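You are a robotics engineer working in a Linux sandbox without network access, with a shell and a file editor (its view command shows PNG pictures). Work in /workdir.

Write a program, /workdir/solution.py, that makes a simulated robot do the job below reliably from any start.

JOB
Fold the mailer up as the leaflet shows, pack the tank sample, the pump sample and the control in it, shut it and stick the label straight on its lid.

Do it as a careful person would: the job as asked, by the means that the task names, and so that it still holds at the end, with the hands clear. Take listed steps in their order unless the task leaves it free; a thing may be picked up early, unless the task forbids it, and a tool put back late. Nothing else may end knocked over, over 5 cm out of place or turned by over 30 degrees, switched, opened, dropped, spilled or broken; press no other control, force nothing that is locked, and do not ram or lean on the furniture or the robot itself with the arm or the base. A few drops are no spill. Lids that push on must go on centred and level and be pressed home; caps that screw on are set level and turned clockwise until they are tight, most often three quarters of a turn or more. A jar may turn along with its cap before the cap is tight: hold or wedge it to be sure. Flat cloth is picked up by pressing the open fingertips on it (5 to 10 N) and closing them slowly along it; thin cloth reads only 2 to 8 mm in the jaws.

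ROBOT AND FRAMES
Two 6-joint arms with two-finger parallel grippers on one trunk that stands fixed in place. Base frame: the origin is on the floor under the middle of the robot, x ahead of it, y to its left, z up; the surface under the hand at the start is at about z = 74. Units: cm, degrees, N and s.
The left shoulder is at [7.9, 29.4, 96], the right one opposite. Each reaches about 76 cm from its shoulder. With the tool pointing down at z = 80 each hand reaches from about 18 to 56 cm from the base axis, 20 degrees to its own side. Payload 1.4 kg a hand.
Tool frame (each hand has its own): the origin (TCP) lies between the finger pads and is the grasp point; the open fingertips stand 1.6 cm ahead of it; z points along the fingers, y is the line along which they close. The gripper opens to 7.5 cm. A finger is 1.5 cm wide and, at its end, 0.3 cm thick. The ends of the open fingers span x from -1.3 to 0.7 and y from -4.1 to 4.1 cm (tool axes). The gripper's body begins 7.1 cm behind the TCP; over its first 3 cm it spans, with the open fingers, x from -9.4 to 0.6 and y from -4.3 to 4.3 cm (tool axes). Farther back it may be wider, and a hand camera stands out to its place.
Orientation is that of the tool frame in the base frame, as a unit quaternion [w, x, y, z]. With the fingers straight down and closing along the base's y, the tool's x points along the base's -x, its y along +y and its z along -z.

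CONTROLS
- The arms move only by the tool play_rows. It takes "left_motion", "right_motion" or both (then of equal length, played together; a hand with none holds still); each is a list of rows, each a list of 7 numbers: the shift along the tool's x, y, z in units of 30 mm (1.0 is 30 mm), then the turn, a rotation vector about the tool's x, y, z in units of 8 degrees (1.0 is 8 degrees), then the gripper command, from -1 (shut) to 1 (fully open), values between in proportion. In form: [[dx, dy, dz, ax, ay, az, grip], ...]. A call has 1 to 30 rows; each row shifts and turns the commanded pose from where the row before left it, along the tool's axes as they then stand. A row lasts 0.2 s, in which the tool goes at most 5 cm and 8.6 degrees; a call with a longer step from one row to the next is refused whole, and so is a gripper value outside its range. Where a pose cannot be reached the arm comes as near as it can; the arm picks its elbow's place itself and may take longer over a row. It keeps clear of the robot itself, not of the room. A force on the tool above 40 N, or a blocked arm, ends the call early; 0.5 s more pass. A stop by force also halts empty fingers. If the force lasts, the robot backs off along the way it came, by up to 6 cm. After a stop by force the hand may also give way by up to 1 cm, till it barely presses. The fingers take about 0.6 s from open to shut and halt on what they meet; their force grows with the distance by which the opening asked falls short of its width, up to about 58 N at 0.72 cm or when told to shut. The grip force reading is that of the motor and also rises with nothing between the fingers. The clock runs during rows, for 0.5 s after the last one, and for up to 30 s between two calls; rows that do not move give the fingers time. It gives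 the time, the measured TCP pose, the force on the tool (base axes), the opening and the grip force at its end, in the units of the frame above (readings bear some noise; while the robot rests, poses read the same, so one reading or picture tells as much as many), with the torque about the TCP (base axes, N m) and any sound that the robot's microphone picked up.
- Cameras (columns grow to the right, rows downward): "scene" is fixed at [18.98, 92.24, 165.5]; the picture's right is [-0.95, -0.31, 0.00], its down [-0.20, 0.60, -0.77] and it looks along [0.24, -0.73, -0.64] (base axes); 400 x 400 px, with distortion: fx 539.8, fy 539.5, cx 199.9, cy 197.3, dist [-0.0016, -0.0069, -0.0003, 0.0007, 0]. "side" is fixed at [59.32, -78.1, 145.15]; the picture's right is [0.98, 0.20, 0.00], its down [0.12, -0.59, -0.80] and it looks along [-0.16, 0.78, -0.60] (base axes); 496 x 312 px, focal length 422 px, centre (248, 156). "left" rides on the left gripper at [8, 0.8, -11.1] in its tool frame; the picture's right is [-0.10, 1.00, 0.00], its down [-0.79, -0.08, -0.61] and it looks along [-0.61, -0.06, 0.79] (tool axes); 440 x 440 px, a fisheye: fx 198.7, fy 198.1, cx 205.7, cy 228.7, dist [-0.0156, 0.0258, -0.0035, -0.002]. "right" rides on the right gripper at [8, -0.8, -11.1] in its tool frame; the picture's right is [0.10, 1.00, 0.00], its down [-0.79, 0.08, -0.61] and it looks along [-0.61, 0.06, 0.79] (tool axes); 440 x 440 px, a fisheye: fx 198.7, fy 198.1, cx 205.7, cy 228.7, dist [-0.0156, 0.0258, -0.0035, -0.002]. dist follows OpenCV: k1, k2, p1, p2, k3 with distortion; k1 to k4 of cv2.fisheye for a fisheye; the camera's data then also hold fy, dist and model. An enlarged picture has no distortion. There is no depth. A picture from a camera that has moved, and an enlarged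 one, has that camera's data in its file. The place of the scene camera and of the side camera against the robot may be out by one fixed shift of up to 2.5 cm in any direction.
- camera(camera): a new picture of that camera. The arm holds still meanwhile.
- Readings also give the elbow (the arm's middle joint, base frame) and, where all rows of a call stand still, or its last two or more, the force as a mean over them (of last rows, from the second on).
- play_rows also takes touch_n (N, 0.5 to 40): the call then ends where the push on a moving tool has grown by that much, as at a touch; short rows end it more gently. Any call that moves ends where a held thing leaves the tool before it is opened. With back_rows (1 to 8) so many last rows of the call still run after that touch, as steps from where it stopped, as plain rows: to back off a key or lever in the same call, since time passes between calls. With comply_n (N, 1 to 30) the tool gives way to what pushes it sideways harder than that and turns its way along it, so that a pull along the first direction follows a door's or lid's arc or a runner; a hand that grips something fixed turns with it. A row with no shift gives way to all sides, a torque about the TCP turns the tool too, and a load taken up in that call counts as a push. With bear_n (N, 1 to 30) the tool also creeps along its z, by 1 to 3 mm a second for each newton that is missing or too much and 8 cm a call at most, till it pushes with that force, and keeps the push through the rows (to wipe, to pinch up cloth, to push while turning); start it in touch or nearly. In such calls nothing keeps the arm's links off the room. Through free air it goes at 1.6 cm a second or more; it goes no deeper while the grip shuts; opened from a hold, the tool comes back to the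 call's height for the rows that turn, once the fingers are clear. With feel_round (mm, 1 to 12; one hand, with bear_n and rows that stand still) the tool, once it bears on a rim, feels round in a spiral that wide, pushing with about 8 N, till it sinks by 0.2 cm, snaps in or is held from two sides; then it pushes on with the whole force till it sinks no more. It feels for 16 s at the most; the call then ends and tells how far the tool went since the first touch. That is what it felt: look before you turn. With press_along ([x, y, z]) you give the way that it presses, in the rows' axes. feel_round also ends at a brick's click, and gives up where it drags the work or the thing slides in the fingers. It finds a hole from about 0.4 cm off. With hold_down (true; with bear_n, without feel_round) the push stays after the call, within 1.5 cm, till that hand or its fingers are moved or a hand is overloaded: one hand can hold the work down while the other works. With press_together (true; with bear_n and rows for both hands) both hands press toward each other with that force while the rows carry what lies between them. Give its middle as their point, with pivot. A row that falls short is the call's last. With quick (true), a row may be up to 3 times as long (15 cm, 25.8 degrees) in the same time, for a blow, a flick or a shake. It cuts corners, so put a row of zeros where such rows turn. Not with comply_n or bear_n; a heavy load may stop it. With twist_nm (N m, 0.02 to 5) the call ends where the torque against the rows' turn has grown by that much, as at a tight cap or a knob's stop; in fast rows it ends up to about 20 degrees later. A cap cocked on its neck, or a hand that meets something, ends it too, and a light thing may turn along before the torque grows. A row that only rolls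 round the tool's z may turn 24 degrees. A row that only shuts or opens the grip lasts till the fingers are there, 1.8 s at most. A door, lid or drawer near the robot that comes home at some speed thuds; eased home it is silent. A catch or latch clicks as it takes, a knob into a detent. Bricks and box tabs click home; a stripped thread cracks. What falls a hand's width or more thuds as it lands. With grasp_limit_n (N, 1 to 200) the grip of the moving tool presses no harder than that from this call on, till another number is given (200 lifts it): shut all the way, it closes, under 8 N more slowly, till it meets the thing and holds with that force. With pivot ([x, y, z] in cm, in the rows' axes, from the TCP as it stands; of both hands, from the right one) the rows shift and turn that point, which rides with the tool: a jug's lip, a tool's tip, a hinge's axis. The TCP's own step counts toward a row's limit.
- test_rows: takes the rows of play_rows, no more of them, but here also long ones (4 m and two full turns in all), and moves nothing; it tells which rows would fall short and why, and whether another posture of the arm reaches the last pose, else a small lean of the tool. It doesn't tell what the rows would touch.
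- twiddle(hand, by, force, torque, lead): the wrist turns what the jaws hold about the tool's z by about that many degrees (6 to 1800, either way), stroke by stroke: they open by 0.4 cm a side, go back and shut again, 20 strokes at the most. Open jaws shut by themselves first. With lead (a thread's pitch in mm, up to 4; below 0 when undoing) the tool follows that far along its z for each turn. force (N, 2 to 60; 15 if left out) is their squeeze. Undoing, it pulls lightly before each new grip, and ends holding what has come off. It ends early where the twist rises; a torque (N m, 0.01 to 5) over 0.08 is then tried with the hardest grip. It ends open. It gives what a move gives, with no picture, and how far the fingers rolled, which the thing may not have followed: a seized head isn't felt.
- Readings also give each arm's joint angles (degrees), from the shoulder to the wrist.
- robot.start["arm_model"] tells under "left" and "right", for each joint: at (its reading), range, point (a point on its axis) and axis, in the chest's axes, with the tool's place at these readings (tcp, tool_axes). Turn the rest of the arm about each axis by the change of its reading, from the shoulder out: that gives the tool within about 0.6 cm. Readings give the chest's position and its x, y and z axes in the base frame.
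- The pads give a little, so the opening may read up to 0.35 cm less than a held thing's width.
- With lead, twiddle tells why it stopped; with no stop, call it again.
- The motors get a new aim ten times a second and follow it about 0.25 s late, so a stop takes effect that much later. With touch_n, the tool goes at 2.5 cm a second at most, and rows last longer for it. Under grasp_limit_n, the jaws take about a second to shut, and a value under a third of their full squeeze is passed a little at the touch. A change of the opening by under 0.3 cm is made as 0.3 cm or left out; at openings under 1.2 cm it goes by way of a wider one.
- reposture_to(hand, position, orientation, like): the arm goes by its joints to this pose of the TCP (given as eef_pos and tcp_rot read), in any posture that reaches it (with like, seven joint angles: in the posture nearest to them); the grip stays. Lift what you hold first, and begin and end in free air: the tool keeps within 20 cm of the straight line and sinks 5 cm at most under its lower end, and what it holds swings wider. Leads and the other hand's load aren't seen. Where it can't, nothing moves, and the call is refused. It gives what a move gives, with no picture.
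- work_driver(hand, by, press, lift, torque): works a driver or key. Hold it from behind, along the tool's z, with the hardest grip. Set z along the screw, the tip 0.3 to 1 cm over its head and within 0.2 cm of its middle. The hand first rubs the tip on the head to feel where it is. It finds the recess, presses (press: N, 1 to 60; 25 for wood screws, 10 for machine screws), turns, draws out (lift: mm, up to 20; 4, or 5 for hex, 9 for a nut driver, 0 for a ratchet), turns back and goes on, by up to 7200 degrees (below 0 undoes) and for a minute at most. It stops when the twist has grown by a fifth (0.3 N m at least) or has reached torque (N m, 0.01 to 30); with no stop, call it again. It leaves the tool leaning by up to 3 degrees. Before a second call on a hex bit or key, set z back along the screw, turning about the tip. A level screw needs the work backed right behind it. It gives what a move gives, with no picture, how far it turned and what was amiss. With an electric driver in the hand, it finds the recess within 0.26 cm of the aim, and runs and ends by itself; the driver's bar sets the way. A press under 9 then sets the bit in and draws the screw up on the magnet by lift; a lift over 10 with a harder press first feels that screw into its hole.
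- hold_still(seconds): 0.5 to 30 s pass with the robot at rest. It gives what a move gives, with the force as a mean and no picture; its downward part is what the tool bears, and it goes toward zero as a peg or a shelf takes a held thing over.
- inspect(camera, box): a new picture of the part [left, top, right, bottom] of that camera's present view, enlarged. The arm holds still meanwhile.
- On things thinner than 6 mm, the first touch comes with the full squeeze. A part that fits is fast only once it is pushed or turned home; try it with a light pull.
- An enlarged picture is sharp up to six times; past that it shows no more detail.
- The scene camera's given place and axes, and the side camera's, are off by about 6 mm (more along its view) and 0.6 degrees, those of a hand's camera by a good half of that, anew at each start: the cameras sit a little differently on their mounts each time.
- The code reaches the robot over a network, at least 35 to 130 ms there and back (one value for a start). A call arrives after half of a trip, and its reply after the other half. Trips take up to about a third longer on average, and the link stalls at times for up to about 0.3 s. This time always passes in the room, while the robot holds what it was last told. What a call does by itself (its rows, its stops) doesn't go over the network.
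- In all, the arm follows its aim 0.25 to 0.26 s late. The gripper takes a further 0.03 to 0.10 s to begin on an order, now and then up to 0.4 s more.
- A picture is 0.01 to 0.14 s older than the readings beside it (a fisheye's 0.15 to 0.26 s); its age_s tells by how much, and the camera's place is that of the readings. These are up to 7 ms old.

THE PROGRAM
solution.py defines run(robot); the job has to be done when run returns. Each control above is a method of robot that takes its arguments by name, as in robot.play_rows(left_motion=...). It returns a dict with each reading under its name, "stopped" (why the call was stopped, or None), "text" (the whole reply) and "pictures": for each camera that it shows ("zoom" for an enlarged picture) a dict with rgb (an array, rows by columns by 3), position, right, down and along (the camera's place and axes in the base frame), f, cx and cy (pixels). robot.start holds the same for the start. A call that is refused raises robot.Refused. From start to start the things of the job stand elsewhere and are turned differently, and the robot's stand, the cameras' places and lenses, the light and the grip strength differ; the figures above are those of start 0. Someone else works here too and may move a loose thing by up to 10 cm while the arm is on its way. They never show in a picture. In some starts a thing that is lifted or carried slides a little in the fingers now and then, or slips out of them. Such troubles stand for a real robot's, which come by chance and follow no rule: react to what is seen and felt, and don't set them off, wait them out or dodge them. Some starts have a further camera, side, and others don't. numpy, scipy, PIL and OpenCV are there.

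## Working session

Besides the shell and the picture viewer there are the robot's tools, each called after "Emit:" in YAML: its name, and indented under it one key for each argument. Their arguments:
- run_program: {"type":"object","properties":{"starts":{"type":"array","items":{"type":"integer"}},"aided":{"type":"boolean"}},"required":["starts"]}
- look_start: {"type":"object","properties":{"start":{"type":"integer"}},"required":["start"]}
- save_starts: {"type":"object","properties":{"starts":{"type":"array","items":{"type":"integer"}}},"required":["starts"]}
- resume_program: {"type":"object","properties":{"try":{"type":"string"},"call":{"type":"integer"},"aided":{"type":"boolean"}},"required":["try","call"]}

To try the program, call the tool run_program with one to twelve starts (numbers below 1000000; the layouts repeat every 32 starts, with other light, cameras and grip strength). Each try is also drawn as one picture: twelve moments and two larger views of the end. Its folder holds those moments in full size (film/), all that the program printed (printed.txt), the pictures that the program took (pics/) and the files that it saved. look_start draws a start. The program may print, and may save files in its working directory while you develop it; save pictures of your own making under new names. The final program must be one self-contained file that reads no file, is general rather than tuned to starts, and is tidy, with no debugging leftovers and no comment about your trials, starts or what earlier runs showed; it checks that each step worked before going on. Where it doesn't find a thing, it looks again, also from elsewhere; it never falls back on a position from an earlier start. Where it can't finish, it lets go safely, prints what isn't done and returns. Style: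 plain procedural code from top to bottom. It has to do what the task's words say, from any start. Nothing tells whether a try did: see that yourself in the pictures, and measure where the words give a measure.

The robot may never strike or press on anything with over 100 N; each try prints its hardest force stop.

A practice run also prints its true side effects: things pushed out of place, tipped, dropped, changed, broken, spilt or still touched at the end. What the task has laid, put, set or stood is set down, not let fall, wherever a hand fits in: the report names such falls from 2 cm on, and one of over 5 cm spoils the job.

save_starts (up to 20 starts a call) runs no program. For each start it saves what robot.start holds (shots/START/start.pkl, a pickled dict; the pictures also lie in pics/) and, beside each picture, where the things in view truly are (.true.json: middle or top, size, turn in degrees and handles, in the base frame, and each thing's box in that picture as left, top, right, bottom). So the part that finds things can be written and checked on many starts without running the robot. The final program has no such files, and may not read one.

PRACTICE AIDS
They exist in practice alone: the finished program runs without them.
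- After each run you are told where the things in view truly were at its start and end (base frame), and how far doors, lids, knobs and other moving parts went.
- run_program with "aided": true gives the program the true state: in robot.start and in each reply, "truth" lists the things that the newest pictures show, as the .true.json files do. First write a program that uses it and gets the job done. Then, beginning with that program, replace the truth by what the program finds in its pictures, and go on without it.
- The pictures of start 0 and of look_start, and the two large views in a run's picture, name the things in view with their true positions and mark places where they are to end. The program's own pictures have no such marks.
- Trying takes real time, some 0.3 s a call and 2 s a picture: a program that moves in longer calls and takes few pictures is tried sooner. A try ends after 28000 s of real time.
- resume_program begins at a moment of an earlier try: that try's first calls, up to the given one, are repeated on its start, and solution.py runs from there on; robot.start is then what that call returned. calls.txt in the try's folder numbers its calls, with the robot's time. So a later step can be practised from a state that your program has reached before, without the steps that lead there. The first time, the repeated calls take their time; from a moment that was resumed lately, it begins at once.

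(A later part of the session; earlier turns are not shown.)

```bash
        follow(hand, [carrying(frame_of(pose))], push=-10 * UP, rest=1)
        K['pose'] = pose
        check_hold()


# ---------------------------------------------------------------- front and back wall

# Rows for which a crease is kept folded so that it takes its set, and the share of the angle that then stays.
DWELL, SET = 24, 0.585


def pry_stops(start):
    """Stops at which the rear fingertip pins the base, and the front one comes down, takes the wall's edge and lifts it."""
    inset = min(2.0, 7.1 - 5.72 * cos(start))
    pin = place(3.5, inset - 5.15, CARD)

    def stop(rock, opening):
        return tip_at(pin, tool(way(0, -sin(rock - 2.3), -cos(rock - 2.3)), way(1, 0, 0)), opening, -1)

    edges = [vec(inset + 5.72 * cos(fold), 5.72 * sin(fold)) for fold in np.linspace(start, start + (24 if start < 4 else 46), 7)]
    rocks = [np.degrees(np.arctan2(edge[1], edge[0]) - np.arctan2(edges[0][1], edges[0][0])) for edge in edges]
    return [stop(0, OPEN)] + [stop(rock, edge @ vec(cos(rock), sin(rock))) for rock, edge in zip(rocks, edges)]


def pry_front_wall():
    """One fingertip pins the base, the other one takes the wall's edge and lifts it by rocking the hand."""
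    hand, start = 'right', max(0, K['folds'].get('front', 0.0))
    (p, R, _), *rocking = pry_stops(start)
    travel(hand, (p + 5 * UP, R, OPEN), (p + 1.5 * UP, R, OPEN))
    move(hand, p + 0.7 * UP, speed=0.4)
    settle(hand)
    K['contact'][hand] = vec(0, -1.5 if start < 4 else -3.5, 1.6)
    follow(hand, [(p, R, OPEN)] * 2, speed=0.4, push=-16 * UP)
    follow(hand, [backed(rocking[0], 0, 0)], grasp_limit_n=12, rest=1)
    K['contact'][hand] = vec(0, -3.3, 1.6)
    follow(hand, [backed(stop, 0, 0) for stop in rocking[1:]], push=-26 * UP, turning=4)
    p, R, wide = rocking[-1]
    pin = p + R @ vec(0, -wide / 2, 1.6)
    follow(hand, [tip_at(pin, R, width(hand), -1)], push=-3 * UP, grasp_limit_n=200)
    follow(hand, [tip_at(pin + 0.3 * UP, R, OPEN, -1), tip_at(pin + 9 * UP, rocking[0][1], OPEN, -1)], push=0, rest=1)
    K['contact'][hand] = vec(0, 0, 1.6)
    K['folds']['front'] = np.interp(start, (0, 5, 18, 26, 45), (6, 16, 30, 50, 62))


# The blank on its way from tipped up to set down: shift toward the lid, turn, height, roll, front wall, back wall.
TIPPED, NEARLY, DOWN = (-3, 31, 6.6, 26, 68, 0), (-1, 10, 2.6, 10, 75, 50), (0, 0, 0, 0, 75, 80)


def tipping(site, shift_, yaw, height, roll, front, back):
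    """The base's frame, the folds and the stops of both hands at a moment of raising the walls."""
    base = aloft(beside(site, 0, shift_, yaw), height, roll)
    return base, {'front': front, 'back': back}, {'right': wall_grip(front, base), 'left': back_grip(back, base)}


def tip_and_fork(site):
    """Tip the blank up by its front wall, take the back wall from the side and fold it well over. That hand keeps its hold."""
    fold = K['folds']['front'] + 8
    (p, R, _), up = wall_grip(fold), panel_frame('front', {'front': fold})[1] @ vec(0, -1, 0)
    travel('right', (p + 4.5 * up, R, 3.5))
    move('right', p + 0.5 * up, speed=1.5)
    settle('right')
    follow('right', [(p, R, 3.5), (p, R, 0)], rest=2)
    need(width('right') > 0.08, 'the right hand missed the front wall')
    stops = [tipping(site, *TIPPED[:2], height, roll, *TIPPED[4:])[2] for height, roll in ((0.5, 0), (2, 2), (4.3, 12), TIPPED[2:4])]
    K['set down'] = [stop['right'] for stop in stops[::-1]]
    follow('right', [wall_grip(TIPPED[4])] + K['set down'][::-1], speed=1.5, turning=4, rest=1, carrying=True)
    K['pose'] = beside(site, 0, *TIPPED[:2])
    settle('right')
    shift('right', 0)
    fork = stops[-1]['left']
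    p, R, _ = backed(fork, 8.5)
    travel('left', (p + 6 * UP, R, 5), (p, R, 5))
    follow('left', [backed(fork, 0, 5)], speed=2)
    set_jaws('left', 0)
    need(width('left') > 0.08, 'the left hand missed the back wall')
    stops = [tipping(site, *moment)[2] for moment in lerp(TIPPED, NEARLY, 4) + lerp(NEARLY, DOWN, 3)]
    play({hand: [stop[hand] for stop in stops] for hand in HANDS}, speed=2, turning=6, rest=1)
    K.update({'pose': site, 'set down': []})
    p, R, _ = backed(stops[-1]['right'], 6)
    follow('right', [backed(stops[-1]['right'], 0, 3)] * 2 + [(p, R, 3), (p + way(14, 0, 5), R, 3)])
    follow('left', [back_grip(fold) for fold in (95, 115, 130)], push=5 * way(0, -0.5, -1), turning=6, rest=DWELL)
    follow('left', [back_grip(fold) for fold in (115, 100, 88)], push=-8 * UP, turning=6)
    K['folds'].update(front=K['folds']['front'] + 3, back=88)
    note_grip('left')


# Points on the lower part of a finger, from its pad outward, in the tool frame.
FINGER_END = np.array([(x, y, 1.6 - up) for up in np.arange(0, 4.1, 0.25) for x, y in (
    (0.65, 0), (-0.55 - 0.86 * up, 0), (0.65, 0.2 + 0.186 * up + 0.24 * max(up - 2.85, 0)), (-0.55 - 0.86 * up, 0.2 + 0.07 * up))])


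def touching(name, x, y, R, folds, fingers=(1, -1)):
    """Where the fingertips are when the given fingers, with their tips over a point of a panel, just touch its outside."""
    origin, axes = panel_frame(name, folds)
    tip = origin + axes @ vec(x, y, 0)
    points = (tip + np.vstack([FINGER_END * (1, f, 1) - (0, 0, 1.6) for f in fingers]) @ R.T - origin) @ axes
    outline = np.float32(PANELS[name][3])
    depth = max(z for u, v, z in points if cv2.pointPolygonTest(outline, (u, v), False) >= 0)
    return tip - (depth + CARD / 2) * axes[:, 2]


def sweep(hand, name, stop_at, fold, end, most, rest=0):
    """Push a flap round its crease, no faster than the soft arm follows, while the holding hand takes up the push."""
    other, outward = OTHER[hand], PANELS[name][2]
    crease = panel_frame(name)[1] @ vec(outward[1], -outward[0], 0)
    for _ in range(int((end - fold) / 10) + 4):
        behind = 15 * lag(hand)[:3] @ panel_frame(name, {name: fold})[1][:, 2]
        if fold == end and behind < 5:
            break
        ahead = min(np.clip(24 - behind, 5, 18), end - fold)
        fold = min(fold + ahead + 1e-6, end)
        stop, push = stop_at(fold), needed_push(hand, most * np.interp(fold, (70, 110), (0.4, 1)))
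        push[:3] = spin(crease, ahead) @ push[:3]
        level, arm = push[:3] * (1, 1, 0), (stop[0] - K['goal'][other][0]) / 100
        brace = np.r_[K['push'][other][2] * UP - 0.5 * level, -0.5 * cross(arm, level)[2] * UP]
        play({hand: [stop], other: [(*K['goal'][other], None)]}, push={hand: push, other: brace}, speed=0.8)
    if rest:
        shift(hand, 0, rest=rest)
    K['folds'][name] = SET * end


def ease_off(hand, stops, speed=1.0):
    """Let a flap come back slowly along stops."""
    other = OTHER[hand]
    play({hand: stops, other: [(*K['goal'][other], None)] * len(stops)}, push={hand: 0, other: K['push'][other][2] * UP}, speed=speed)


def front_wall_stop(fold):
    R = upright_tool('right', 15, np.interp(fold, (90, 150), (24, 12)))
    return tip_at(touching('front', 2, -9.7, R, {'front': fold}), R)


def crease_front_wall():
    """Press the front wall down onto the base with the shut fingers, so that it will stand upright by itself."""
    start = K['folds']['front'] - 15
    travel('right', backed(front_wall_stop(start), 5), front_wall_stop(start), speed=3)
    sweep('right', 'front', front_wall_stop, start, 158, 24, DWELL)
    ease_off('right', [front_wall_stop(fold) for fold in (140, 120, 100, 90, 80, 70)])
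    follow('right', [backed(front_wall_stop(70), 7)], rest=1)


# ---------------------------------------------------------------- ears and side walls

def back_ear_stop(hand, fold):
    name, R = hand + ' back ear', side_tool(hand, 45, np.interp(fold, (30, 140), (6, 39)))
    return tip_at(touching(name, ACROSS[hand] * 12.1, 7.4, R, {name: fold, 'back': 88}), R)


def front_ear_stop(hand, fold, backing):
    """The rear finger is low on the ear, so that the wall stays up. Past 50 degrees the other one goes in front of the wall."""
    name, R = hand + ' front ear', upright_tool(hand, np.interp(fold, (0, 30, 90, 140), (36, 45, 45, 31)), np.interp(fold, (50, 100), (20, 0)))
    rear = 1 if R[:, 1] @ way(0, 1, 0) > 0 else -1
    tip = touching(name, ACROSS[hand] * np.interp(fold, (20, 80, 140), (12.4, 11.2, 11.7)), -6.8, R, {name: fold, 'front': 87}, (rear,))
    return tip_at(tip, R, max(SHUT, (tip - place(0, -backing, 0)) @ way(0, 1, 0) * np.interp(fold, (75, 100), (0, 1))), rear)


def fold_back_ear(hand):
    """Sweep the ear round with the shut fingers till it lies near its wall, and hold it there a moment."""
    start = K['folds'].get(hand + ' back ear', 0) - 25
    stop = back_ear_stop(hand, start)
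    travel(hand, backed(stop, 5), stop, speed=3)
    sweep(hand, hand + ' back ear', lambda fold: back_ear_stop(hand, fold), start, 148, 8, DWELL)
    ease_off(hand, [back_ear_stop(hand, fold) for fold in (135, 115, 95, 78, 62)])
    follow(hand, [backed(back_ear_stop(hand, 62), 7)], rest=1)


def fold_front_ear(hand):
    """Sweep the ear round with one finger and pinch it toward its wall, which that stands upright."""
    start, inward = K['folds'].get(hand + ' front ear', 0) - 35, way(-ACROSS[hand], 0, 0)
    stop = front_ear_stop(hand, start, 7)
    travel(hand, backed(stop, 5), stop, speed=3)
    follow(hand, [front_ear_stop(hand, fold, 7) for fold in np.linspace(start, 50, 5)[1:]], speed=1, push=inward + way(0, 0.5, 0))
    follow(hand, [front_ear_stop(hand, fold, 7) for fold in (62, 75, 88, 100)], speed=1, push=2 * inward, rest=1)
    follow(hand, [front_ear_stop(hand, *step) for step in lerp((100, 7), (146, 5.2), 4)], speed=0.7, rest=DWELL, push=1.5 * inward)
    follow(hand, [front_ear_stop(hand, *step) for step in lerp((146, 5.2), (110, 5.2), 2) + lerp((110, 5.2), (100, 7), 3)], speed=0.4, push=0)
    p, R, wide = front_ear_stop(hand, 100, 7)
    follow(hand, [(p - 2 * inward, R, wide), backed((p - 2 * inward, R, wide), 8)], rest=1)
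    K['folds'][hand + ' front ear'] = SET * 146


def lifted(hand, part):
    """The base's frame when it is so far on the way up, with the hand's side higher."""
    return aloft(K['pose'], 8 * part, -10 * part * ACROSS[hand])


def side_stop(hand, lift, outer, over, a, b, lean=None, opening=None, spare=0.0):
    """The stop at which the fingertips lie on the inner and the outer side wall, a and b from the strip between them."""
    side, base = ACROSS[hand], lifted(hand, lift)
    folds = {hand + ' outer': outer, hand + ' top': over / 2, hand + ' inner': over / 2}
    upper = on_panel(hand + ' inner', side * (15.24 + a), 0, -CARD / 2 - spare, folds, base)
    chord = (upper - on_panel(hand + ' outer', side * (14.6 - b), 0, -CARD / 2, folds, base)) @ base[1]
    lean = np.degrees(np.arctan2(chord[2], -side * chord[0])) if lean is None else lean
    R = side_tool(hand, lean, np.interp(over, (20, 110), (21, 33)), base)
    finger = 1 if R[:, 1] @ base[1] @ vec(-side * cos(lean), 0, sin(lean)) > 0 else -1
    return tip_at(upper, R, np.linalg.norm(chord) if opening is None else opening, finger)


# Moments of raising a side wall, as values for side_stop.
OUTSIDE, UNDER, TOUCH = (1, 0, 0, 8, 0, 60, 5, 3.0), (1, 0, 0, 3.6, 0, 60, 5, 3.0), (0.7, 10, 6, 3.8, 0, 58, 5, 0.2)
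HALF, LEVEL = (0.3, 42, 12, 4, 0, 55, 5, 0.2), (0, 65, 12, 4, 0, 53, 5, 0.2)


def raise_side(hand):
    """Lift the mailer, get the upper finger under the side's flat strip and set the mailer down, so that the strip folds up."""
    other = OTHER[hand]
    p, R, _ = side_stop(hand, *OUTSIDE)
    travel(hand, (p + 5 * UP, R, 5))
    K['set down'] = [carrying(frame_of(K['pose']))]
    follow(other, [carrying(aloft(K['pose'], 1.5, 0)), carrying(lifted(hand, 1))], push=0, turning=3, speed=1.5, rest=1, carrying=True)
    follow(hand, [(p, R, 5), side_stop(hand, *UNDER)], speed=2)
    steps = lerp(UNDER, TOUCH, 2) + lerp(TOUCH, HALF, 3) + lerp(HALF, LEVEL, 2)
    play({hand: [side_stop(hand, *step) for step in steps], other: [carrying(lifted(hand, step[0])) for step in steps]}, speed=1.2)
    shift(other, 0, push=-10 * UP)
    K['set down'] = []
    K['folds'].update({hand + ' outer': 65, hand + ' top': 6, hand + ' inner': 6})


def roll_over(hand):
    """Stand the side wall up, turn its inner half over with the upper finger and squeeze the two halves together."""
    side = ACROSS[hand]
    follow(hand, [side_stop(hand, 0, fold, 10, 4, 0, 54, 5, 0.2) for fold in (77, 88)], speed=1.2, push=2 * way(-side, 0, 0))
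    for a, b in (((10, 55), (50, 52)), ((50, 52), (90, 45))):
        follow(hand, [side_stop(hand, 0, 90, over, 4, 0, lean, 5.4, 0.1) for over, lean in lerp(a, b, 3)], speed=1,
               push=4 * way(-side * cos(b[0]), 0, -sin(b[0])), rest=1)
    for a, b in ((90, 125), (125, 155), (155, 180)):
        follow(hand, [side_stop(hand, 0, 90, over, 4, 3.8) for over in np.linspace(a, b, 4)[1:]], speed=1, turning=4,
               push=-(3 + 4 * sin(b)) * UP, rest=1)
    K['folds'].update({hand + ' outer': 90, hand + ' top': 90, hand + ' inner': 90, hand + ' front ear': 90, hand + ' back ear': 90})


def click_home(hand, clicks):
    """Squeeze the double wall lightly and slide the fingers down on it, which drags its tab into the slot."""
    set_jaws(hand, 0, grasp_limit_n=10, rest=4)
    for force in (12, 18, 24):
        if K['clicks'] == clicks:
            shift(hand, 0, push=-force * UP, rest=2)
    let_go(hand)
    return K['clicks'] > clicks
E
cat > src/f_lid.py <<'E'


# ---------------------------------------------------------------- shutting

LID_TILT = 30


def lid_grips(hand, opening):
    """Stops that bring the fingers in from the side, over the flat tuck flap and down onto the lid."""
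    origin, axes = panel_frame('lid')
    R = axes @ tool((-ACROSS[hand] * sin(30), -cos(30), 0), (ACROSS[hand], 0, 0))
    return [tip_at(origin + axes @ vec(x * ACROSS[hand], y, 0), R, opening) for x, y in ((15, 22), (11, 22), (4, 21.6), (-0.5, 19.2))]


def hold_lid(hand):
    stops = lid_grips(hand, 4.5)
    travel(hand, *stops[:2], speed=3)
    follow(hand, stops[2:], speed=1.5, rest=1)
    settle(hand)
    follow(hand, [stops[-1], backed(stops[-1], 0, 0)], rest=3)
    need(width(hand) > 0.08, f'the {hand} hand missed the lid')
    shift(hand, 0, push=-7 * UP)


def leave_lid(hand):
    shift(hand, 0, push=0)
    follow(hand, lid_grips(hand, 4.5)[::-1], speed=2)


def wing_stop(hand, fold):
    name, R = hand + ' wing', side_tool(hand, 60, np.interp(fold, (30, 140), (0, 32)))
    return tip_at(touching(name, ACROSS[hand] * 11.3, 16.9, R, {name: fold}), R)


def crease_wing(hand):
    """Sweep the lid's wing round with the shut fingers, so far that it will stand square by itself."""
    start = K['folds'].get(hand + ' wing', 0) - 25
    travel(hand, backed(wing_stop(hand, start), 6), wing_stop(hand, start), speed=3)
    sweep(hand, hand + ' wing', lambda fold: wing_stop(hand, fold), start, 155, 7, DWELL)
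    ease_off(hand, [wing_stop(hand, fold) for fold in (140, 120, 100, 85, 68)])
    follow(hand, [backed(wing_stop(hand, 68), 7)], rest=1)


def astride(name, x, y, R, folds, spare=0.0):
    """The stop at which the front fingertip lies on a flap of the lid, and the rear one behind the lid with room to spare."""
    origin, axes = panel_frame('lid', folds)
    front = 1 if R[:, 1] @ axes[:, 2] > 0 else -1
    tip = touching(name, x, y, R, folds, (front,))
    opening = (axes[:, 2] @ (tip - origin) + CARD / 2) / (axes[:, 2] @ R[:, 1] * front)
    return tip_at(tip, R, max(SHUT, opening + spare), front)


def wing_pinch(hand, fold, lid=None):
    name, side, lid = hand + ' wing', ACROSS[hand], K['folds'].get('lid', 0) if lid is None else lid
    R = panel_frame('lid', {'lid': lid})[1] @ tool((-side * cos(22), -sin(22), np.interp(fold, (0, 60, 145, 174), (0.12, 0, 0, 0.08))), (0, -1, 0))
    return astride(name, side * np.interp(fold, (60, 120), (11.2, 10.4)), np.interp(fold, (60, 120), (15.0, 14.3)), R, {name: fold, 'lid': lid},
                   np.interp(fold, (0, 60, 110, 145), (0, 1.8, 1.8, 0)))


def take_wing(hand):
    """Sweep a wing round with the front finger and pinch it onto the lid, which gives this hand a hold of the lid."""
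    other, start = OTHER[hand], K['folds'].get(hand + ' wing', 0) - 25
    travel(hand, backed(wing_pinch(hand, start), 7), wing_pinch(hand, start), speed=3)
    sweep(hand, hand + ' wing', lambda fold: wing_pinch(hand, fold), start, 112, 7)
    play({hand: [wing_pinch(hand, fold) for fold in (128, 145, 160)], other: [(*K['goal'][other], None)] * 3}, speed=0.5,
         push={hand: way(-2 * ACROSS[hand], 0, 0), other: -5 * UP}, rest=1)
    follow(hand, [backed(wing_pinch(hand, 174), 0, 0)], push=0, speed=0.5, rest=3)
    need(width(hand) > 0.35, f'the {hand} hand missed the wing')
    shift(hand, 0, push=-5 * UP)
    K['folds'][hand + ' wing'] = 174


def tuck_grip(hand, fold, opening, out=0.0):
    origin, axes = panel_frame('tuck', {'tuck': fold})
    R = axes @ tool((-ACROSS[hand] * sin(30), -cos(30), 0), (ACROSS[hand], 0, 0))
    return tip_at(origin + axes @ vec(0, 22.3 + out, 0), R, opening)


def break_tuck(hand):
    """A crease is stiff till it has been folded once. Take the tuck flap alone and bend it forward."""
    shift(hand, 0, push=0)
    set_jaws(hand, 2)
    follow(hand, [tuck_grip(hand, 0, 2), tuck_grip(hand, 0, 0)], rest=2)
    follow(hand, [tuck_grip(hand, fold, 0) for fold in (15, 30, 45, 60)], turning=5, rest=12)
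    follow(hand, [tuck_grip(hand, 45, 0), tuck_grip(hand, 33, 0), tuck_grip(hand, 33, 3), tuck_grip(hand, 33, 3), tuck_grip(hand, 33, 3, 6)], speed=2)
    K['folds']['tuck'] = 30


def tilt_lid(hand):
    follow(hand, [backed(wing_pinch(hand, 174, lid), 0, 0) for lid in (10, 20, LID_TILT)], push=-5 * UP, turning=4, rest=1)
    K['folds']['lid'] = LID_TILT


def ridge_stop(hand, lid, tuck, spare=0.0):
    return astride('tuck', 0, 24.7, upright_tool(hand, 28, lid - LID_TILT), {'lid': lid, 'tuck': tuck}, spare)


def take_ridge(hand):
    """With the lid tilted by the other hand, sweep the tuck flap over with the front finger and stay astride of it."""
    def stop(tuck):
        return ridge_stop(hand, K['folds']['lid'], tuck, np.interp(tuck, (-20, 20, 90, 118), (0, 2.5, 2, 0)))

    start = K['folds']['tuck'] - 25
    p, R, wide = stop(start)
    travel(hand, (p + 6 * UP, R, wide), (p, R, wide), speed=3)
    sweep(hand, 'tuck', stop, start, 118, 9)
    K['folds']['tuck'] = 110


def free_wing(hand):
    play({each: [(*K['goal'][each], None)] for each in HANDS}, push={hand: -3 * UP, OTHER[hand]: -4 * UP}, rest=1)
    follow(hand, [wing_pinch(hand, fold) for fold in (160, 145, 128, 112, 96, 80)], push=0, speed=0.6)
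    follow(hand, [backed(wing_pinch(hand, 80), 8)], rest=1)
    K['folds'][hand + ' wing'] = 92


def behind_stops(hand):
    R = side_tool(hand, 52, -5)
    return [tip_at(place(x * ACROSS[hand], y, z), R) for x, y, z in ((12, 9, 7), (2, 7.6, 1.5), (1, 6.4, 0.7), (1, 6.0, 0.2))]


def stand_behind(hand):
    """Set the shut fingers on the table behind the mailer, as a stop for it."""
    stops = behind_stops(hand)
    travel(hand, *stops[:2], speed=3)
    follow(hand, stops[2:3], speed=0.8)
    settle(hand)
    follow(hand, stops[3:], speed=0.4)
    shift(hand, 0, push=-16 * UP)


def tuck_in(hand, tuck=130):
    """Bring the lid down with the tuck flap held in, let the flap go behind the front wall and press the lid home."""
    other, pose = OTHER[hand], K['pose']
    shift(hand, 0, push=-2.5 * UP)
    for lid in (31, 38, 45, 52, 59, 65, 70):
        back = way(0, np.interp(lid, (30, 55), (0, 2.5)), 0)
        K['pose'] = beside(pose, 0, max(0, -lag(other)[:3] @ way(0, 1, 0)))
        play({hand: [ridge_stop(hand, lid, tuck)], other: [(*K['goal'][other], None)]}, speed=0.6, turning=4,
             push={hand: back - 2.5 * UP, other: -1.5 * back - 14 * UP})
    p, R, wide = ridge_stop(hand, 70, tuck)
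    rear = 1 if R[:, 1] @ way(0, 1, 0) > 0 else -1
    origin, axes = panel_frame('lid', {'lid': 70})
    along = (p + R @ vec(0, rear * wide / 2, 1.6) - origin) @ axes[:, 1]

    def press(lid, forward, opening):
        R = upright_tool(hand, 28, forward)
        return tip_at(touching('lid', 0, along, R, {'lid': lid}, (rear,)), R, opening, rear)

    play({hand: [press(71, 36, wide + 0.6), press(73, 25, wide + 1.4), press(76, 12, 6.5)], other: [(*K['goal'][other], None)] * 3},
         speed=0.4, turning=3, rest=1, push={hand: -4 * UP, other: -12 * UP})
    follow(hand, [press(lid, 12, 6.5) for lid in (83, 90)], speed=0.6, push=-10 * UP, rest=DWELL)
    shift(hand, 0, push=0)
    shift(hand, 3 * UP, speed=0.6)
    shift(hand, way(0, -3, 10))
    shift(other, way(0, 0.5, 0.5), push=0)
    shift(other, way(2 * ACROSS[other], 2.5, 1))
    shift(other, way(10 * ACROSS[other], 0, 10), rest=1)
    K['folds'].update({'lid': 90, 'tuck': 90, 'left wing': 90, 'right wing': 90})
E
cat > src/g_jars.py <<'E'


# ---------------------------------------------------------------- jars

# The TCP's height over a held jar's foot, and the jars' places across the mailer.
JAR_GRIP, SEATS = 2.9, dict(zip(JARS, (4.3, 0.1, -4.1)))


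def jar_tool(azimuth, lean):
    return spin(UP, azimuth) @ tool((tan(lean), tan(4), -1), (-1, 0, 0))


def jar_stop(spot, azimuth, lean, foot=0.0, opening=0):
    return vec(*spot[:2], TABLE + foot + JAR_GRIP), jar_tool(azimuth, lean), opening


def jar_approach(spot, others, leans=(28, 35, 42, 48)):
    """The best way for the left hand to stand at a jar: its merit, azimuth and lean."""
    blocks, best = [jar_block(other) for other in others] + mailer_blocks() + [TRUNK], (-np.inf, 0, 0)
    for lean in leans:
        for azimuth in sorted(range(-110, 111, 20), key=abs):
            stop = jar_stop(spot, azimuth, lean, 0, 5.6)
            merit = min(16, 12 * min(gap(hand_balls(*backed(stop, by)), blocks) for by in (0, 4)) + 2) - 0.3 * (lean - 28)
            if merit > best[0]:
                best = max(best, (min(merit, slack('left', *stop[:2]), slack('left', *backed(stop, 7)[:2])), azimuth, lean))
    return best


def search_jar(name):
    """Look for a jar all over the table, from further places if need be."""
    K['jars'].pop(name, None)
    views = [overview('left')] + fixed_views()
    spot = find_jar(views, name)
    if spot is None:
        park('left')
        spot = find_jar(views + fixed_views() + [look('left')], name)
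    need(spot is not None, f'the {name} is not in view')
    K['jars'][name] = spot


def pick_jar(name):
    """Take a jar from the table, after a last look from close by. Returns the hand's azimuth and lean."""
    for _ in range(4):
        spot = K['jars'][name]
        merit, azimuth, lean = jar_approach(spot, [other for key, other in K['jars'].items() if key != name])
        need(merit > -3, f'the {name} stands where the left hand cannot take it')
        travel('left', backed(jar_stop(spot, azimuth, lean, 0, OPEN), 7), rest=1)
        seen = find_jar([look('left')], name, spot, 13)
        if seen is None:
            search_jar(name)
            continue
        K['jars'][name] = seen
        if np.linalg.norm(seen - spot) < 1.5:
            settle('left')
            stop = jar_stop(seen, azimuth, lean)
            follow('left', [backed(stop, 5, 5.6), backed(stop, 0, 5.6)], speed=1.5)
            set_jaws('left', 0, rest=4, grasp_limit_n=25)
            if 2.9 < width('left') < 4:
                K['in hand'] = name
                del K['jars'][name]
                return azimuth, lean
            set_jaws('left', 5.6, grasp_limit_n=200)
            follow('left', [backed(stop, 7, OPEN)])
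    raise Trouble(f'the {name} could not be taken')


def carry_jar(start, end, azimuths, lean):
    """Carry the held jar as low as the other jars allow."""
    line = np.linspace(start, end, 20)
    height = 4.6 if any(np.linalg.norm(line - other, axis=1).min() < 7.5 for other in K['jars'].values()) else 1.6
    K['set down'] = [jar_stop(start, azimuths[0], lean)]
    follow('left', [jar_stop(start, azimuths[0], lean, height)], speed=1.2, carrying=True)
    follow('left', [jar_stop(step[:2], step[2], lean, height) for step in lerp((*start, azimuths[0]), (*end, azimuths[1]), 4)],
           speed=2.5, turning=7, carrying=True)
    K['set down'] = [jar_stop(end, azimuths[1], lean)]
    need(width('left') > 2.9, f"the {K['in hand']} slipped out")


def set_jar_down(stop, opening):
    p, R, _ = stop
    move('left', p + 0.8 * UP, R, speed=1.2, carrying=True)
    settle('left')
    move('left', p, speed=0.4, push=-2 * UP, rest=1)
    set_jaws('left', opening, grasp_limit_n=200, push=0)
    K.update({'in hand': None, 'set down': []})
    follow('left', [backed(stop, 4, opening), (p - 4 * R[:, 2] + 6 * UP, R, opening)], speed=2, rest=1)


def bare_table(views):
    """A map (as of table_map) of how far each place is from anything that does not look like the table."""
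    votes = 0
    for view in map(uncovered, views):
        seen = table_map(view, view['open']) > 0.9
        colour = np.log(np.stack([table_map(view, channel) for channel in cv2.split(cv2.GaussianBlur(view['rgb'], (0, 0), 1).astype(np.float32))], 2) + 8)
        x, y = np.mgrid[0:100:0.5, -60:70:0.5]
        sure = seen & (np.abs(x - 50) < 12) & (y > 0) & (y < 35) & (colour[..., 2] - colour[..., 0] < 0.25)
        if sure.sum() > 200:
            tint = colour - colour.mean(2, keepdims=True)
            rough = cv2.morphologyEx(colour.mean(2), cv2.MORPH_GRADIENT, np.ones((3, 3)))
            plain = (np.abs(tint - np.median(tint[sure], 0)).max(2) < 0.1) & (rough < 0.2)
            votes = votes + seen * np.where(plain, 1.0, -1.0)
    return cv2.distanceTransform(np.uint8(cv2.medianBlur(np.uint8(votes > 0), 3)), cv2.DIST_L2, 3) / 2


def clear_jars(now, later):
    """Set the jars that stand in the way of some balls elsewhere, if it can be also out of the way of those to come later."""
    now, later = (balls[balls[:, 2] - balls[:, 3] < TABLE + JAR_HEIGHT + 1.5] for balls in (now, np.vstack([later, mailer_balls()])))
    for name in sorted(K['jars'], key=lambda name: -K['jars'][name][0]):
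        if gap(now, [jar_block(K['jars'][name])]) > 0.8:
            continue
        others, lying = [other for key, other in K['jars'].items() if key != name], mailer_balls()
        spots = []
        for spot in np.mgrid[24:70:2.0, 6:50:2.0].reshape(2, -1).T:
            block, room = [jar_block(spot)], K['bare'][int(2 * spot[0]), int(2 * spot[1] + 120)]
            if room > 3 and min([np.linalg.norm(spot - other) for other in others] + [9]) > 5.5 and min(gap(now, block), gap(lying, block)) > 1.3:
                spots.append((8 * min(gap(later, block), 2.5) + 2 * min(room, 5) - 0.1 * np.linalg.norm(spot - (50, 22)), tuple(spot)))
        ways = ((vec(*spot), jar_approach(spot, others, (28, 35))) for _, spot in sorted(spots, reverse=True)[:40])
        spot = next((spot for spot, way_ in ways if way_[0] > 8), None)
        need(spot is not None, f'there is no free place for the {name}')
        azimuth, lean = pick_jar(name)
        turned = jar_approach(spot, others, (lean,))[1]
        carry_jar(where('left')[0][:2], spot, (azimuth, turned), lean)
        set_jar_down(jar_stop(spot, turned, lean), 5.6)
        K['jars'][name] = spot


def pack_jar(name):
    azimuth, lean = pick_jar(name)
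    start, door, yaw = where('left')[0][:2], place(-16.5, -0.3, 0), K['pose'][2]
    corner = place(-19, 5, 0)
    if (start - corner[:2]) @ way(0, 1, 0)[:2] > 0:
        carry_jar(start, corner[:2], (azimuth, (azimuth + yaw) / 2), lean)
        start, azimuth = corner[:2], (azimuth + yaw) / 2
    carry_jar(start, door[:2], (azimuth, yaw), lean)
    refit(back=4)
    door, seat, lean = place(-13.5, -0.3, 0), place(SEATS[name], 0, 0), min(lean, 35)
    follow('left', [jar_stop(door, K['pose'][2], lean, 7.2), jar_stop(seat, K['pose'][2], lean, 7.2)], speed=2.5, carrying=True)
    K['set down'] = [jar_stop(seat, K['pose'][2], lean, CARD)]
    set_jar_down(K['set down'][0], 4.4)
E
cat > src/h_label.py <<'E'


# ---------------------------------------------------------------- the label

# Where the fingertips take the label, in its frame, and where its middle belongs on the shut mailer.
PINCH, LABEL_SEAT = vec(0, -2.5, 0), vec(1.8, 0.15, 5.95)


def label_stop(point, axes, pitch, grip, opening=0):
    """The stop at which the label's near end is at a point and its far end points down by so many degrees.

    The grip is the fingertips' place from that end, and the tool's axes, in the label's frame."""
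    axes = axes @ spin((1, 0, 0), -pitch)
    return tip_at(point + axes @ grip[0], axes @ grip[1], opening)


def label_grip(skew, camera):
    return np.zeros(3), tool((-sin(skew), cos(skew), 0), (camera * cos(skew), camera * sin(skew), 0))


def peel_stop(pitch, grip, height=0.0, opening=0):
    origin, axes = frame_of(K['label'])
    return label_stop(origin + axes @ PINCH + (FEEDER_HEIGHT + height) * UP, axes, pitch, grip, opening)


def lay_stop(pitch, y, height, grip, opening=0):
    """The stop with the label's near end so far from its seat's middle, and so high over the lid."""
    return label_stop(place(*(LABEL_SEAT + (0, y, height))), frame_of(K['pose'])[1], pitch, grip, opening)


def choose_label_grip():
    """The pitch and the grip at which the right hand reaches both the feeder and the lid best."""
    best = (-np.inf, None)
    for pitch in (40, 30, 50):
        for camera, skew in [(1, skew) for skew in (-10, 0, -20, 10, -30, 20)] + [(-1, skew) for skew in (30, 45, 15, 60)]:
            grip = label_grip(skew, camera)
            stops = [backed(peel_stop(pitch, grip), 5), peel_stop(pitch, grip), peel_stop(pitch, grip, 6), lay_stop(30, -2, 6, grip), lay_stop(22, -2.8, 1, grip)]
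            merit = 14 - 0.1 * abs(skew + 5) - 0.15 * abs(pitch - 40)
            for stop in stops:
                merit = min(merit, slack('right', *stop[:2])) if merit > best[0] else merit
            best = max(best, (merit, (pitch, grip)), key=lambda option: option[0])
    need(best[0] > -2, 'the label is out of reach')
    return best[1]


def peel_label():
    """Take the label by the end that overhangs the feeder and lift it off."""
    for _ in range(3):
        pitch, grip = choose_label_grip()
        expected = K['label']
        travel('right', backed(peel_stop(pitch, grip, 2, 3), 6), rest=1)
        K['label'] = find_label([look('right')] + fixed_views(vec(*expected[:2], TABLE + FEEDER_HEIGHT), 36), expected, 13)
        if K['label'] is None:
            K['label'] = expected
            raise Trouble('the label is not on its feeder')
        if np.linalg.norm((K['label'] - expected) / (1.5, 1.5, 8)) < 1:
            break
    follow('right', [backed(peel_stop(pitch, grip, 0.2, 3), by) for by in (4, 1)], speed=1)
    settle('right')
    follow('right', [peel_stop(pitch, grip, 0.2, 3)], speed=1, rest=1)
    follow('right', [peel_stop(pitch, grip, height) for height in (0.4, 0.7, 1.0, 1.2)], rest=2)
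    follow('right', [peel_stop(pitch, grip, 4)], speed=0.5)
    follow('right', [peel_stop(pitch, grip, 8)], speed=1)
    K['in hand'] = 'label'
    return grip


def dab_stop(x, y, height=0.0, opening=SHUT):
    return tip_at(place(*(LABEL_SEAT + (x, y, 0.4 + height))), upright_tool('left', 40), opening)


def measure_label_grip(grip):
    """Look how the label lies in the fingers."""
    p, R = where('right')
    axes = R @ grip[1].T
    origin = p + R @ vec(0, 0, 1.6) - axes @ (grip[0] + PINCH)
    views = [look('left')] + fixed_views(origin, 24)
    origin, axes, share = fit_label(views, origin, axes @ spin((1, 0, 0), -4), (0.6, 0.6, 0.25, 4, 2, 6))
    need(share > 0.35, 'the label is not in the right hand')
    normal = R[:, 1] * np.sign(R[:, 1] @ axes[:, 2])
    across = unit(axes[:, 0] - normal * (axes[:, 0] @ normal))
    flat = np.column_stack([across, cross(normal, across), normal])
    return (p + R @ vec(0, 0, 1.6) - origin - axes @ PINCH) @ flat * (1, 1, 0), flat.T @ R


def lay_label(grip):
    """Let the label's far edge touch the lid, roll the label down, pin it with the other hand and draw the fingers out."""
    refit(lid=3)
    y, height = 4 - 6.5 * cos(34), 6.5 * sin(34)
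    travel('right', lay_stop(30, y, height + 6, grip), lay_stop(30, y, height + 2, grip), hanging=4, rest=1)
    travel('left', dab_stop(-6, 1, 8, OPEN), rest=1)
    grip = measure_label_grip(grip)
    follow('right', [lay_stop(30, y, height + 1, grip)], speed=0.6, rest=1)
    settle('right')
    follow('right', [lay_stop(30, y, height - 0.3, grip), lay_stop(25, -2.15, 1.9, grip), lay_stop(22, -2.45, 0.9, grip)], speed=0.4, rest=1)
    follow('left', [dab_stop(-4, 2.4, 5), dab_stop(0, 2.4, 3), dab_stop(0, 2.4)], speed=1.5)
    shift('left', 0, push=-8 * UP, rest=3)
    follow('right', [lay_stop(22, -2.45, 1.2, grip, 1.5)], rest=3)
    follow('right', [lay_stop(22, -4.2, 1.2, grip, 1.5), lay_stop(22, -7, 1.5, grip, 1.5)], speed=0.45)
    follow('right', [lay_stop(22, -9, 7, grip, 1.5)], speed=2)
    K['in hand'] = None


def press_label():
    """Dab the label down all over with both fingertips."""
    shift('left', 0, push=0)
    shift('left', 1.5 * UP)
    for x, opening in ((0, 2.2), (-2.1, 2.2), (2.1, 2.2), (2.1, 6.2), (0, 6.2), (-2.1, 6.2)):
        follow('left', [dab_stop(x, 0, 1.5, opening)] * 2 + [dab_stop(x, 0, 0, opening)], speed=1.2, push=0)
        shift('left', 0, push=-10 * UP, rest=2)
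        follow('left', [dab_stop(x, 0, 1.5, opening)], push=0)
    follow('left', [dab_stop(-3, 0, 8, OPEN)], rest=1)
E
cat > src/i_plan.py <<'E'


# ---------------------------------------------------------------- where to work

def stage_needs():
    """For each stage the stops of the hands and the mailer as balls, laid out with the mailer at the origin."""
    kept = K['pose'], K['folds']
    K['pose'], K['folds'] = np.zeros(3), {}
    needs = {'pry': ([('right', stop) for stop in (pry_stops(0)[0], pry_stops(25)[-1], wall_grip(58, frame_of((0, 2, 0))), wall_grip(68))],
                     np.vstack([mailer_balls(), mailer_balls(frame_of((0, 3, 0)))]))}
    moments = [tipping(K['pose'], *moment) for moment in ((*TIPPED[:2], 0.5, 0, *TIPPED[4:]), TIPPED, NEARLY, DOWN)]
    needs['walls'] = ([('right', moments[0][2]['right']), ('left', backed(moments[1][2]['left'], 8.5, 5)), ('left', back_grip(130))]
                      + [pair for _, _, stops in moments[1:] for pair in stops.items()],
                      np.vstack([mailer_balls(base, folds) for base, folds, _ in moments]))
    K['folds'] = {'front': 87, 'back': 88}
    for hand in ('right', 'left'):
        stops = [back_ear_stop(hand, fold) for fold in (-25, 148)] + [front_ear_stop(hand, fold, 7) for fold in (-35, 0, 30, 65, 100)]
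        stops += [side_stop(hand, *moment) for moment in (OUTSIDE, LEVEL, (0, 90, 90, 4, 0, 45, 5.4), (0, 90, 180, 4, 3.8))]
        holding = ([('right', front_wall_stop(40)), ('left', back_grip(88)), ('left', back_grip(88, lifted(hand, 1))),
                    ('left', backed(back_grip(88), 8, 3))] if hand == 'right' else [('right', side_grip())])
        needs[hand] = [(hand, stop) for stop in stops] + holding, mailer_balls()
        K['folds'].update({hand + ' ' + part: 90 for part in ('outer', 'top', 'inner', 'front ear', 'back ear')})
    needs['lid'] = ([(hand, stop) for hand in HANDS for stop in lid_grips(hand, 4.5)[::3]]
                    + [('right', stop) for stop in (wing_stop('right', -25), wing_stop('right', 155), tuck_grip('right', 60, 0),
                                                    ridge_stop('right', 30, 0), ridge_stop('right', 70, 130))]
                    + [('left', stop) for stop in (wing_pinch('left', -25), wing_pinch('left', 174, 30), behind_stops('left')[-1])],
                    mailer_balls())
    K['pose'], K['folds'] = kept
    return needs


def best_site(stops, card, liked):
    """The site near a liked one where the stops are well within reach and all keeps clear of the feeder, and the room it takes."""
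    balls = np.vstack([card] + [hand_balls(*stop) for _, stop in stops])
    sites = []
    for site in np.mgrid[33:45:1.5, -8:21:2.0, -110:-59:10.0].reshape(3, -1).T:
        beyond = max(0, moved(card, site)[:, 0].max() - K['far']) + max(0, K['near'] + 4 - site[0])
        cost = np.linalg.norm((site - liked) * (0.4, 0.25, 0.08)) + beyond
        sites.append((min(10, 5 * gap(moved(balls, site), [feeder_block()]) + 2), cost, site))
    best = (-np.inf, None)
    for merit, cost, site in sorted(sites, key=lambda option: option[1] - option[0]):
        origin, axes = frame_of(site)
        for hand, (p, R, _) in stops:
            if merit - cost > best[0]:
                merit = min(merit, slack(hand, origin + axes @ (p - TABLE * UP), axes @ R))
        best = max(best, (merit - cost, site), key=lambda option: option[0])
    return best[1], moved(balls, best[1])


def plan_sites():
    """Choose where each stage is done. The table is known to be free as far as the blank lay on it."""
    needs, sites, rooms = stage_needs(), {}, {}
    for stage, liked in (('walls', (40.5, 0, -90)), ('pry', None), ('right', (40.5, 0, -90)), ('left', (40.5, -2, -90)), ('lid', (40.5, 0, -90))):
        sites[stage], rooms[stage] = best_site(*needs[stage], beside(sites['walls'], 0, -3, 5) if liked is None else liked)
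    stages = list(needs)
    for stage, before in zip(stages[1:], stages):
        rooms[stage] = np.vstack([rooms[stage], moved(needs[stage][1], (sites[stage] + sites[before]) / 2)])
    K['sites'], K['rooms'] = sites, {stage: rooms[stage] for stage in stages}


def make_room(stage, *more):
    stages = list(K['rooms'])
    clear_jars(np.vstack([K['rooms'][stage], *more]), np.vstack([K['rooms'][later] for later in stages[stages.index(stage):]]))


def route(goal):
    """Poses by which the flat blank is dragged to a goal clear of the feeder, and the room that this takes."""
    start, card = K['pose'], mailer_balls(frame_of(np.zeros(3)))
    jars, short, best = [jar_block(spot) for spot in K['jars'].values()], wrap(goal[2] - K['pose'][2]), (np.inf,)
    for turning in [short] + [short - 360 * np.sign(short)] * (abs(short) > 130):
        t = np.linspace(0, 1, 5 + int(abs(turning) / 12))[1:, None]
        for bow in np.mgrid[-12:13:4.0, -12:21:4.0].reshape(2, -1).T:
            poses = start + t * np.r_[goal[:2] - start[:2], turning] + np.sin(np.pi * t) * np.r_[bow, 0]
            balls = np.vstack([moved(card, pose) for pose in poses])
            cost = (4 * max(0, 2 - gap(balls, [feeder_block(), TRUNK])) + max(0, balls[:, 0].max() - K['far']) + 0.08 * np.linalg.norm(bow)
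                    + 2 * max(0, K['near'] + 3 - poses[:, 0].min()) + 0.5 * max(0, balls[:, 1].max() - 34) + 0.01 * abs(turning)
                    + 0.7 * sum(gap(balls, [jar]) < 0.8 for jar in jars))
            best = min(best, (cost, poses, balls), key=lambda option: option[0])
    return best[1:]


def drag_stop(pose, y, azimuth, lean):
    """The stop at which both open fingertips stand on the blank's middle line."""
    origin, axes = frame_of(pose)
    return tip_at(origin + axes @ vec(0, y, CARD), axes @ spin(UP, azimuth) @ tool((-sin(lean), 0, -cos(lean)), (1, 0, 0)), OPEN)


def drag_blank(poses):
    """Press both fingertips on the blank and drag it along poses, as far as one hand can."""
    best = (-np.inf,)
    for hand in HANDS:
        for y, azimuth, lean in ((y, azimuth, lean) for y in (3, 12) for azimuth in range(0, 360, 30) for lean in (0, 25)):
            rooms = []
            for pose in [K['pose'], *poses]:
                stop = drag_stop(pose, y, azimuth, lean)
                room = min(slack(hand, *stop[:2]), 8 * gap(hand_balls(*stop), standing_things()))
                if room < 6:
                    break
                rooms.append(room)
            best = max(best, (len(rooms) + 0.02 * min(rooms + [25]) - 0.02 * (y + lean / 5), len(rooms), hand, (y, azimuth, lean)))
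    _, count, hand, grip = best
    need(count > 1, 'the blank lies out of reach')
    park(OTHER[hand])
    p, R, _ = drag_stop(K['pose'], *grip)
    travel(hand, (p + 5 * UP, R, OPEN), rest=1)
    expected = K['pose']
    refit(hand)
    if np.linalg.norm((K['pose'] - expected) / (2, 2, 8)) < 1:
        follow(hand, [(p + UP, R, OPEN), (p, R, OPEN)], speed=0.8)
        shift(hand, 0, push=-11 * UP)
        follow(hand, [drag_stop(pose, *grip) for pose in poses[:count - 1]], speed=1.6, turning=5)
        for _ in range(2):
            shift(hand, 0, push=needed_push(hand, 14))
        shift(hand, 0, push=0)
        shift(hand, 9 * UP, rest=1)
        K['pose'] = np.r_[poses[count - 2][:2], wrap(poses[count - 2][2])]
        refit(hand)
E
cat > src/z_run.py <<'E'


# ---------------------------------------------------------------- the job, step by step

def find_things():
    """Find the jars and the label, and choose where to work."""
    card = mailer_balls()
    K.update(near=card[:, 0].min(), far=max(card[:, 0].max() + 1, 63))
    views = fixed_views() + [overview(hand) for hand in HANDS]
    K['label'] = find_label(views)
    need(K['label'] is not None, 'the label is not in view')
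    K['bare'] = bare_table(views)
    for name in JARS:
        spot = find_jar(views, name)
        if spot is None:
            search_jar(name)
        else:
            K['jars'][name] = spot
    plan_sites()


def lift_front_wall():
    """Bring the blank to where it is worked on, and pry its front wall up."""
    for _ in range(12):
        off = (K['sites']['pry'] - K['pose'])[:2], wrap(K['sites']['pry'][2] - K['pose'][2])
        if np.linalg.norm(off[0]) > 4.5 or abs(off[1]) > 12:
            poses, room = route(K['sites']['pry'])
            make_room('pry', room)
            drag_blank(poses)
        elif K['folds'].get('front', 0) < 45:
            make_room('pry')
            park('left')
            pry_front_wall()
            refit('right', front=14)
        else:
            return
    raise Trouble('the front wall does not come up')


def raise_back_wall():
    make_room('walls')
    park('left')
    refit('right', front=6, back=3)
    tip_and_fork(K['sites']['walls'])
    check_hold(front=6, lid=4)


def stand_front_wall():
    hold_mailer('left')
    slide(K['sites']['right'])
    for _ in range(3):
        crease_front_wall()
        refit('right', front=8)
        note_grip('left')
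        if K['folds']['front'] > 79:
            return
    raise Trouble('the front wall does not stay up')


def fold_ears(hand):
    hold_mailer(OTHER[hand])
    slide(K['sites'][hand])
    for name, fold in ((hand + ' back ear', fold_back_ear), (hand + ' front ear', fold_front_ear)):
        if K['folds'].get(name, 0) < 65:
            fold(hand)
            check_hold()


def fold_side(hand):
    hold_mailer(OTHER[hand])
    clicks = K['clicks']
    raise_side(hand)
    roll_over(hand)
    need(click_home(hand, clicks), f'the {hand} side wall did not click home')


def fold_right_ears():
    fold_ears('right')


def fold_right_side():
    fold_side('right')


def fold_left_ears():
    fold_ears('left')


def fold_left_side():
    fold_side('left')


def pack_jars():
    K['folds'].update(front=90, back=90)
    if K['holder']:
        slide(K['sites']['lid'])
        let_go(K['holder'])
    park('right')
    for _ in range(5):
        name = next((name for name in JARS if name not in K['done']), None)
        if name is None:
            return
        if name not in K['jars']:
            search_jar(name)
        pack_jar(name)
        views = [look('left')] + fixed_views(place(0, 0, 3), 30)
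        if find_jar(views, name, place(SEATS[name], 0, 0), 2.5, CARD) is not None:
            K['done'].append(name)
    raise Trouble('the jars do not stay in the mailer')


def fold_right_wing():
    refit(back=3, lid=4)
    hold_lid('left')
    crease_wing('right')
    leave_lid('left')


def shut_lid():
    refit(back=2, lid=4)
    hold_lid('right')
    take_wing('left')
    break_tuck('right')
    refit(tuck=8)
    tilt_lid('left')
    refit(lid=4, tuck=6)
    take_ridge('right')
    free_wing('left')
    refit('left', lid=5)
    stand_behind('left')
    tuck_in('right')
    refit(lid=15)
    need(K['folds']['lid'] > 84, 'the lid does not stay shut')


def stick_label():
    park('left')
    lay_label(peel_label())
    press_label()


def back_off():
    """Set down what is held, let go and draw both hands back."""
    for hand in HANDS:
        K['contact'][hand] = vec(0, 0, 1.6)
    carrier = 'left' if K.get('in hand') in JARS else K['holder'] or 'right'
    for hand in (OTHER[carrier], carrier):
        try:
            if hand == carrier and K.get('set down'):
                follow(hand, K['set down'], speed=1.5, push=0)
            let_go(hand)
            park(hand)
        except Trouble:
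            resume_from_reading(hand)
    K.update({'set down': [], 'in hand': None, 'holder': None})


STEPS = (calibrate_on_blank, find_things, lift_front_wall, raise_back_wall, stand_front_wall, fold_right_ears, fold_right_side,
         fold_left_ears, fold_left_side, pack_jars, fold_right_wing, shut_lid, stick_label)


def run(robot):
    begin(robot)
    for k, step in enumerate(STEPS):
        for _ in range(3):
            try:
                step()
                break
            except Trouble as trouble:
                print(f"{step.__name__.replace('_', ' ')}: {trouble}")
                back_off()
        else:
            print('Not done:', ', '.join(step.__name__.replace('_', ' ') for step in STEPS[k:]))
            return
    park(*HANDS)
E
python - <<'E'
import sys;sys.path.insert(0,'/workdir')
from dev import *
E
```

```text
Traceback (most recent call last):
  File "<stdin>", line 2, in <module>
  File "/workdir/dev.py", line 3, in <module>
    for _f in sorted(glob.glob('/workdir/src/*.py')): exec(compile(open(_f).read(),_f,'exec'))
                                                           ~~~~~~~^^^^^^^^^^^^^^^^^^^^^^^^^^^
  File "/workdir/src/d_room.py", line 31
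    return vec(*spot[:2], TABLE), np.eye(3), vec(-JAR_RADIUS, -JAR_RADIUS, 0), vec(PANEL_GRIDS = {name: np.array([(x, y, 0) for x in np.linspace(low[0], high[0], int((high[0] - low[0]) / 3.5) + 2)
                                                                                                 ^^^^^^^^^^^^^^^^^^^^^^^^^^^^^^^^^^^^^^^^^^^^^^^^^^^^^^^^^^^^^^^^^^^^^^^^^^^^^^^^^^^^^^^^^^^^^^^^^^^
SyntaxError: invalid syntax. Perhaps you forgot a comma?
```

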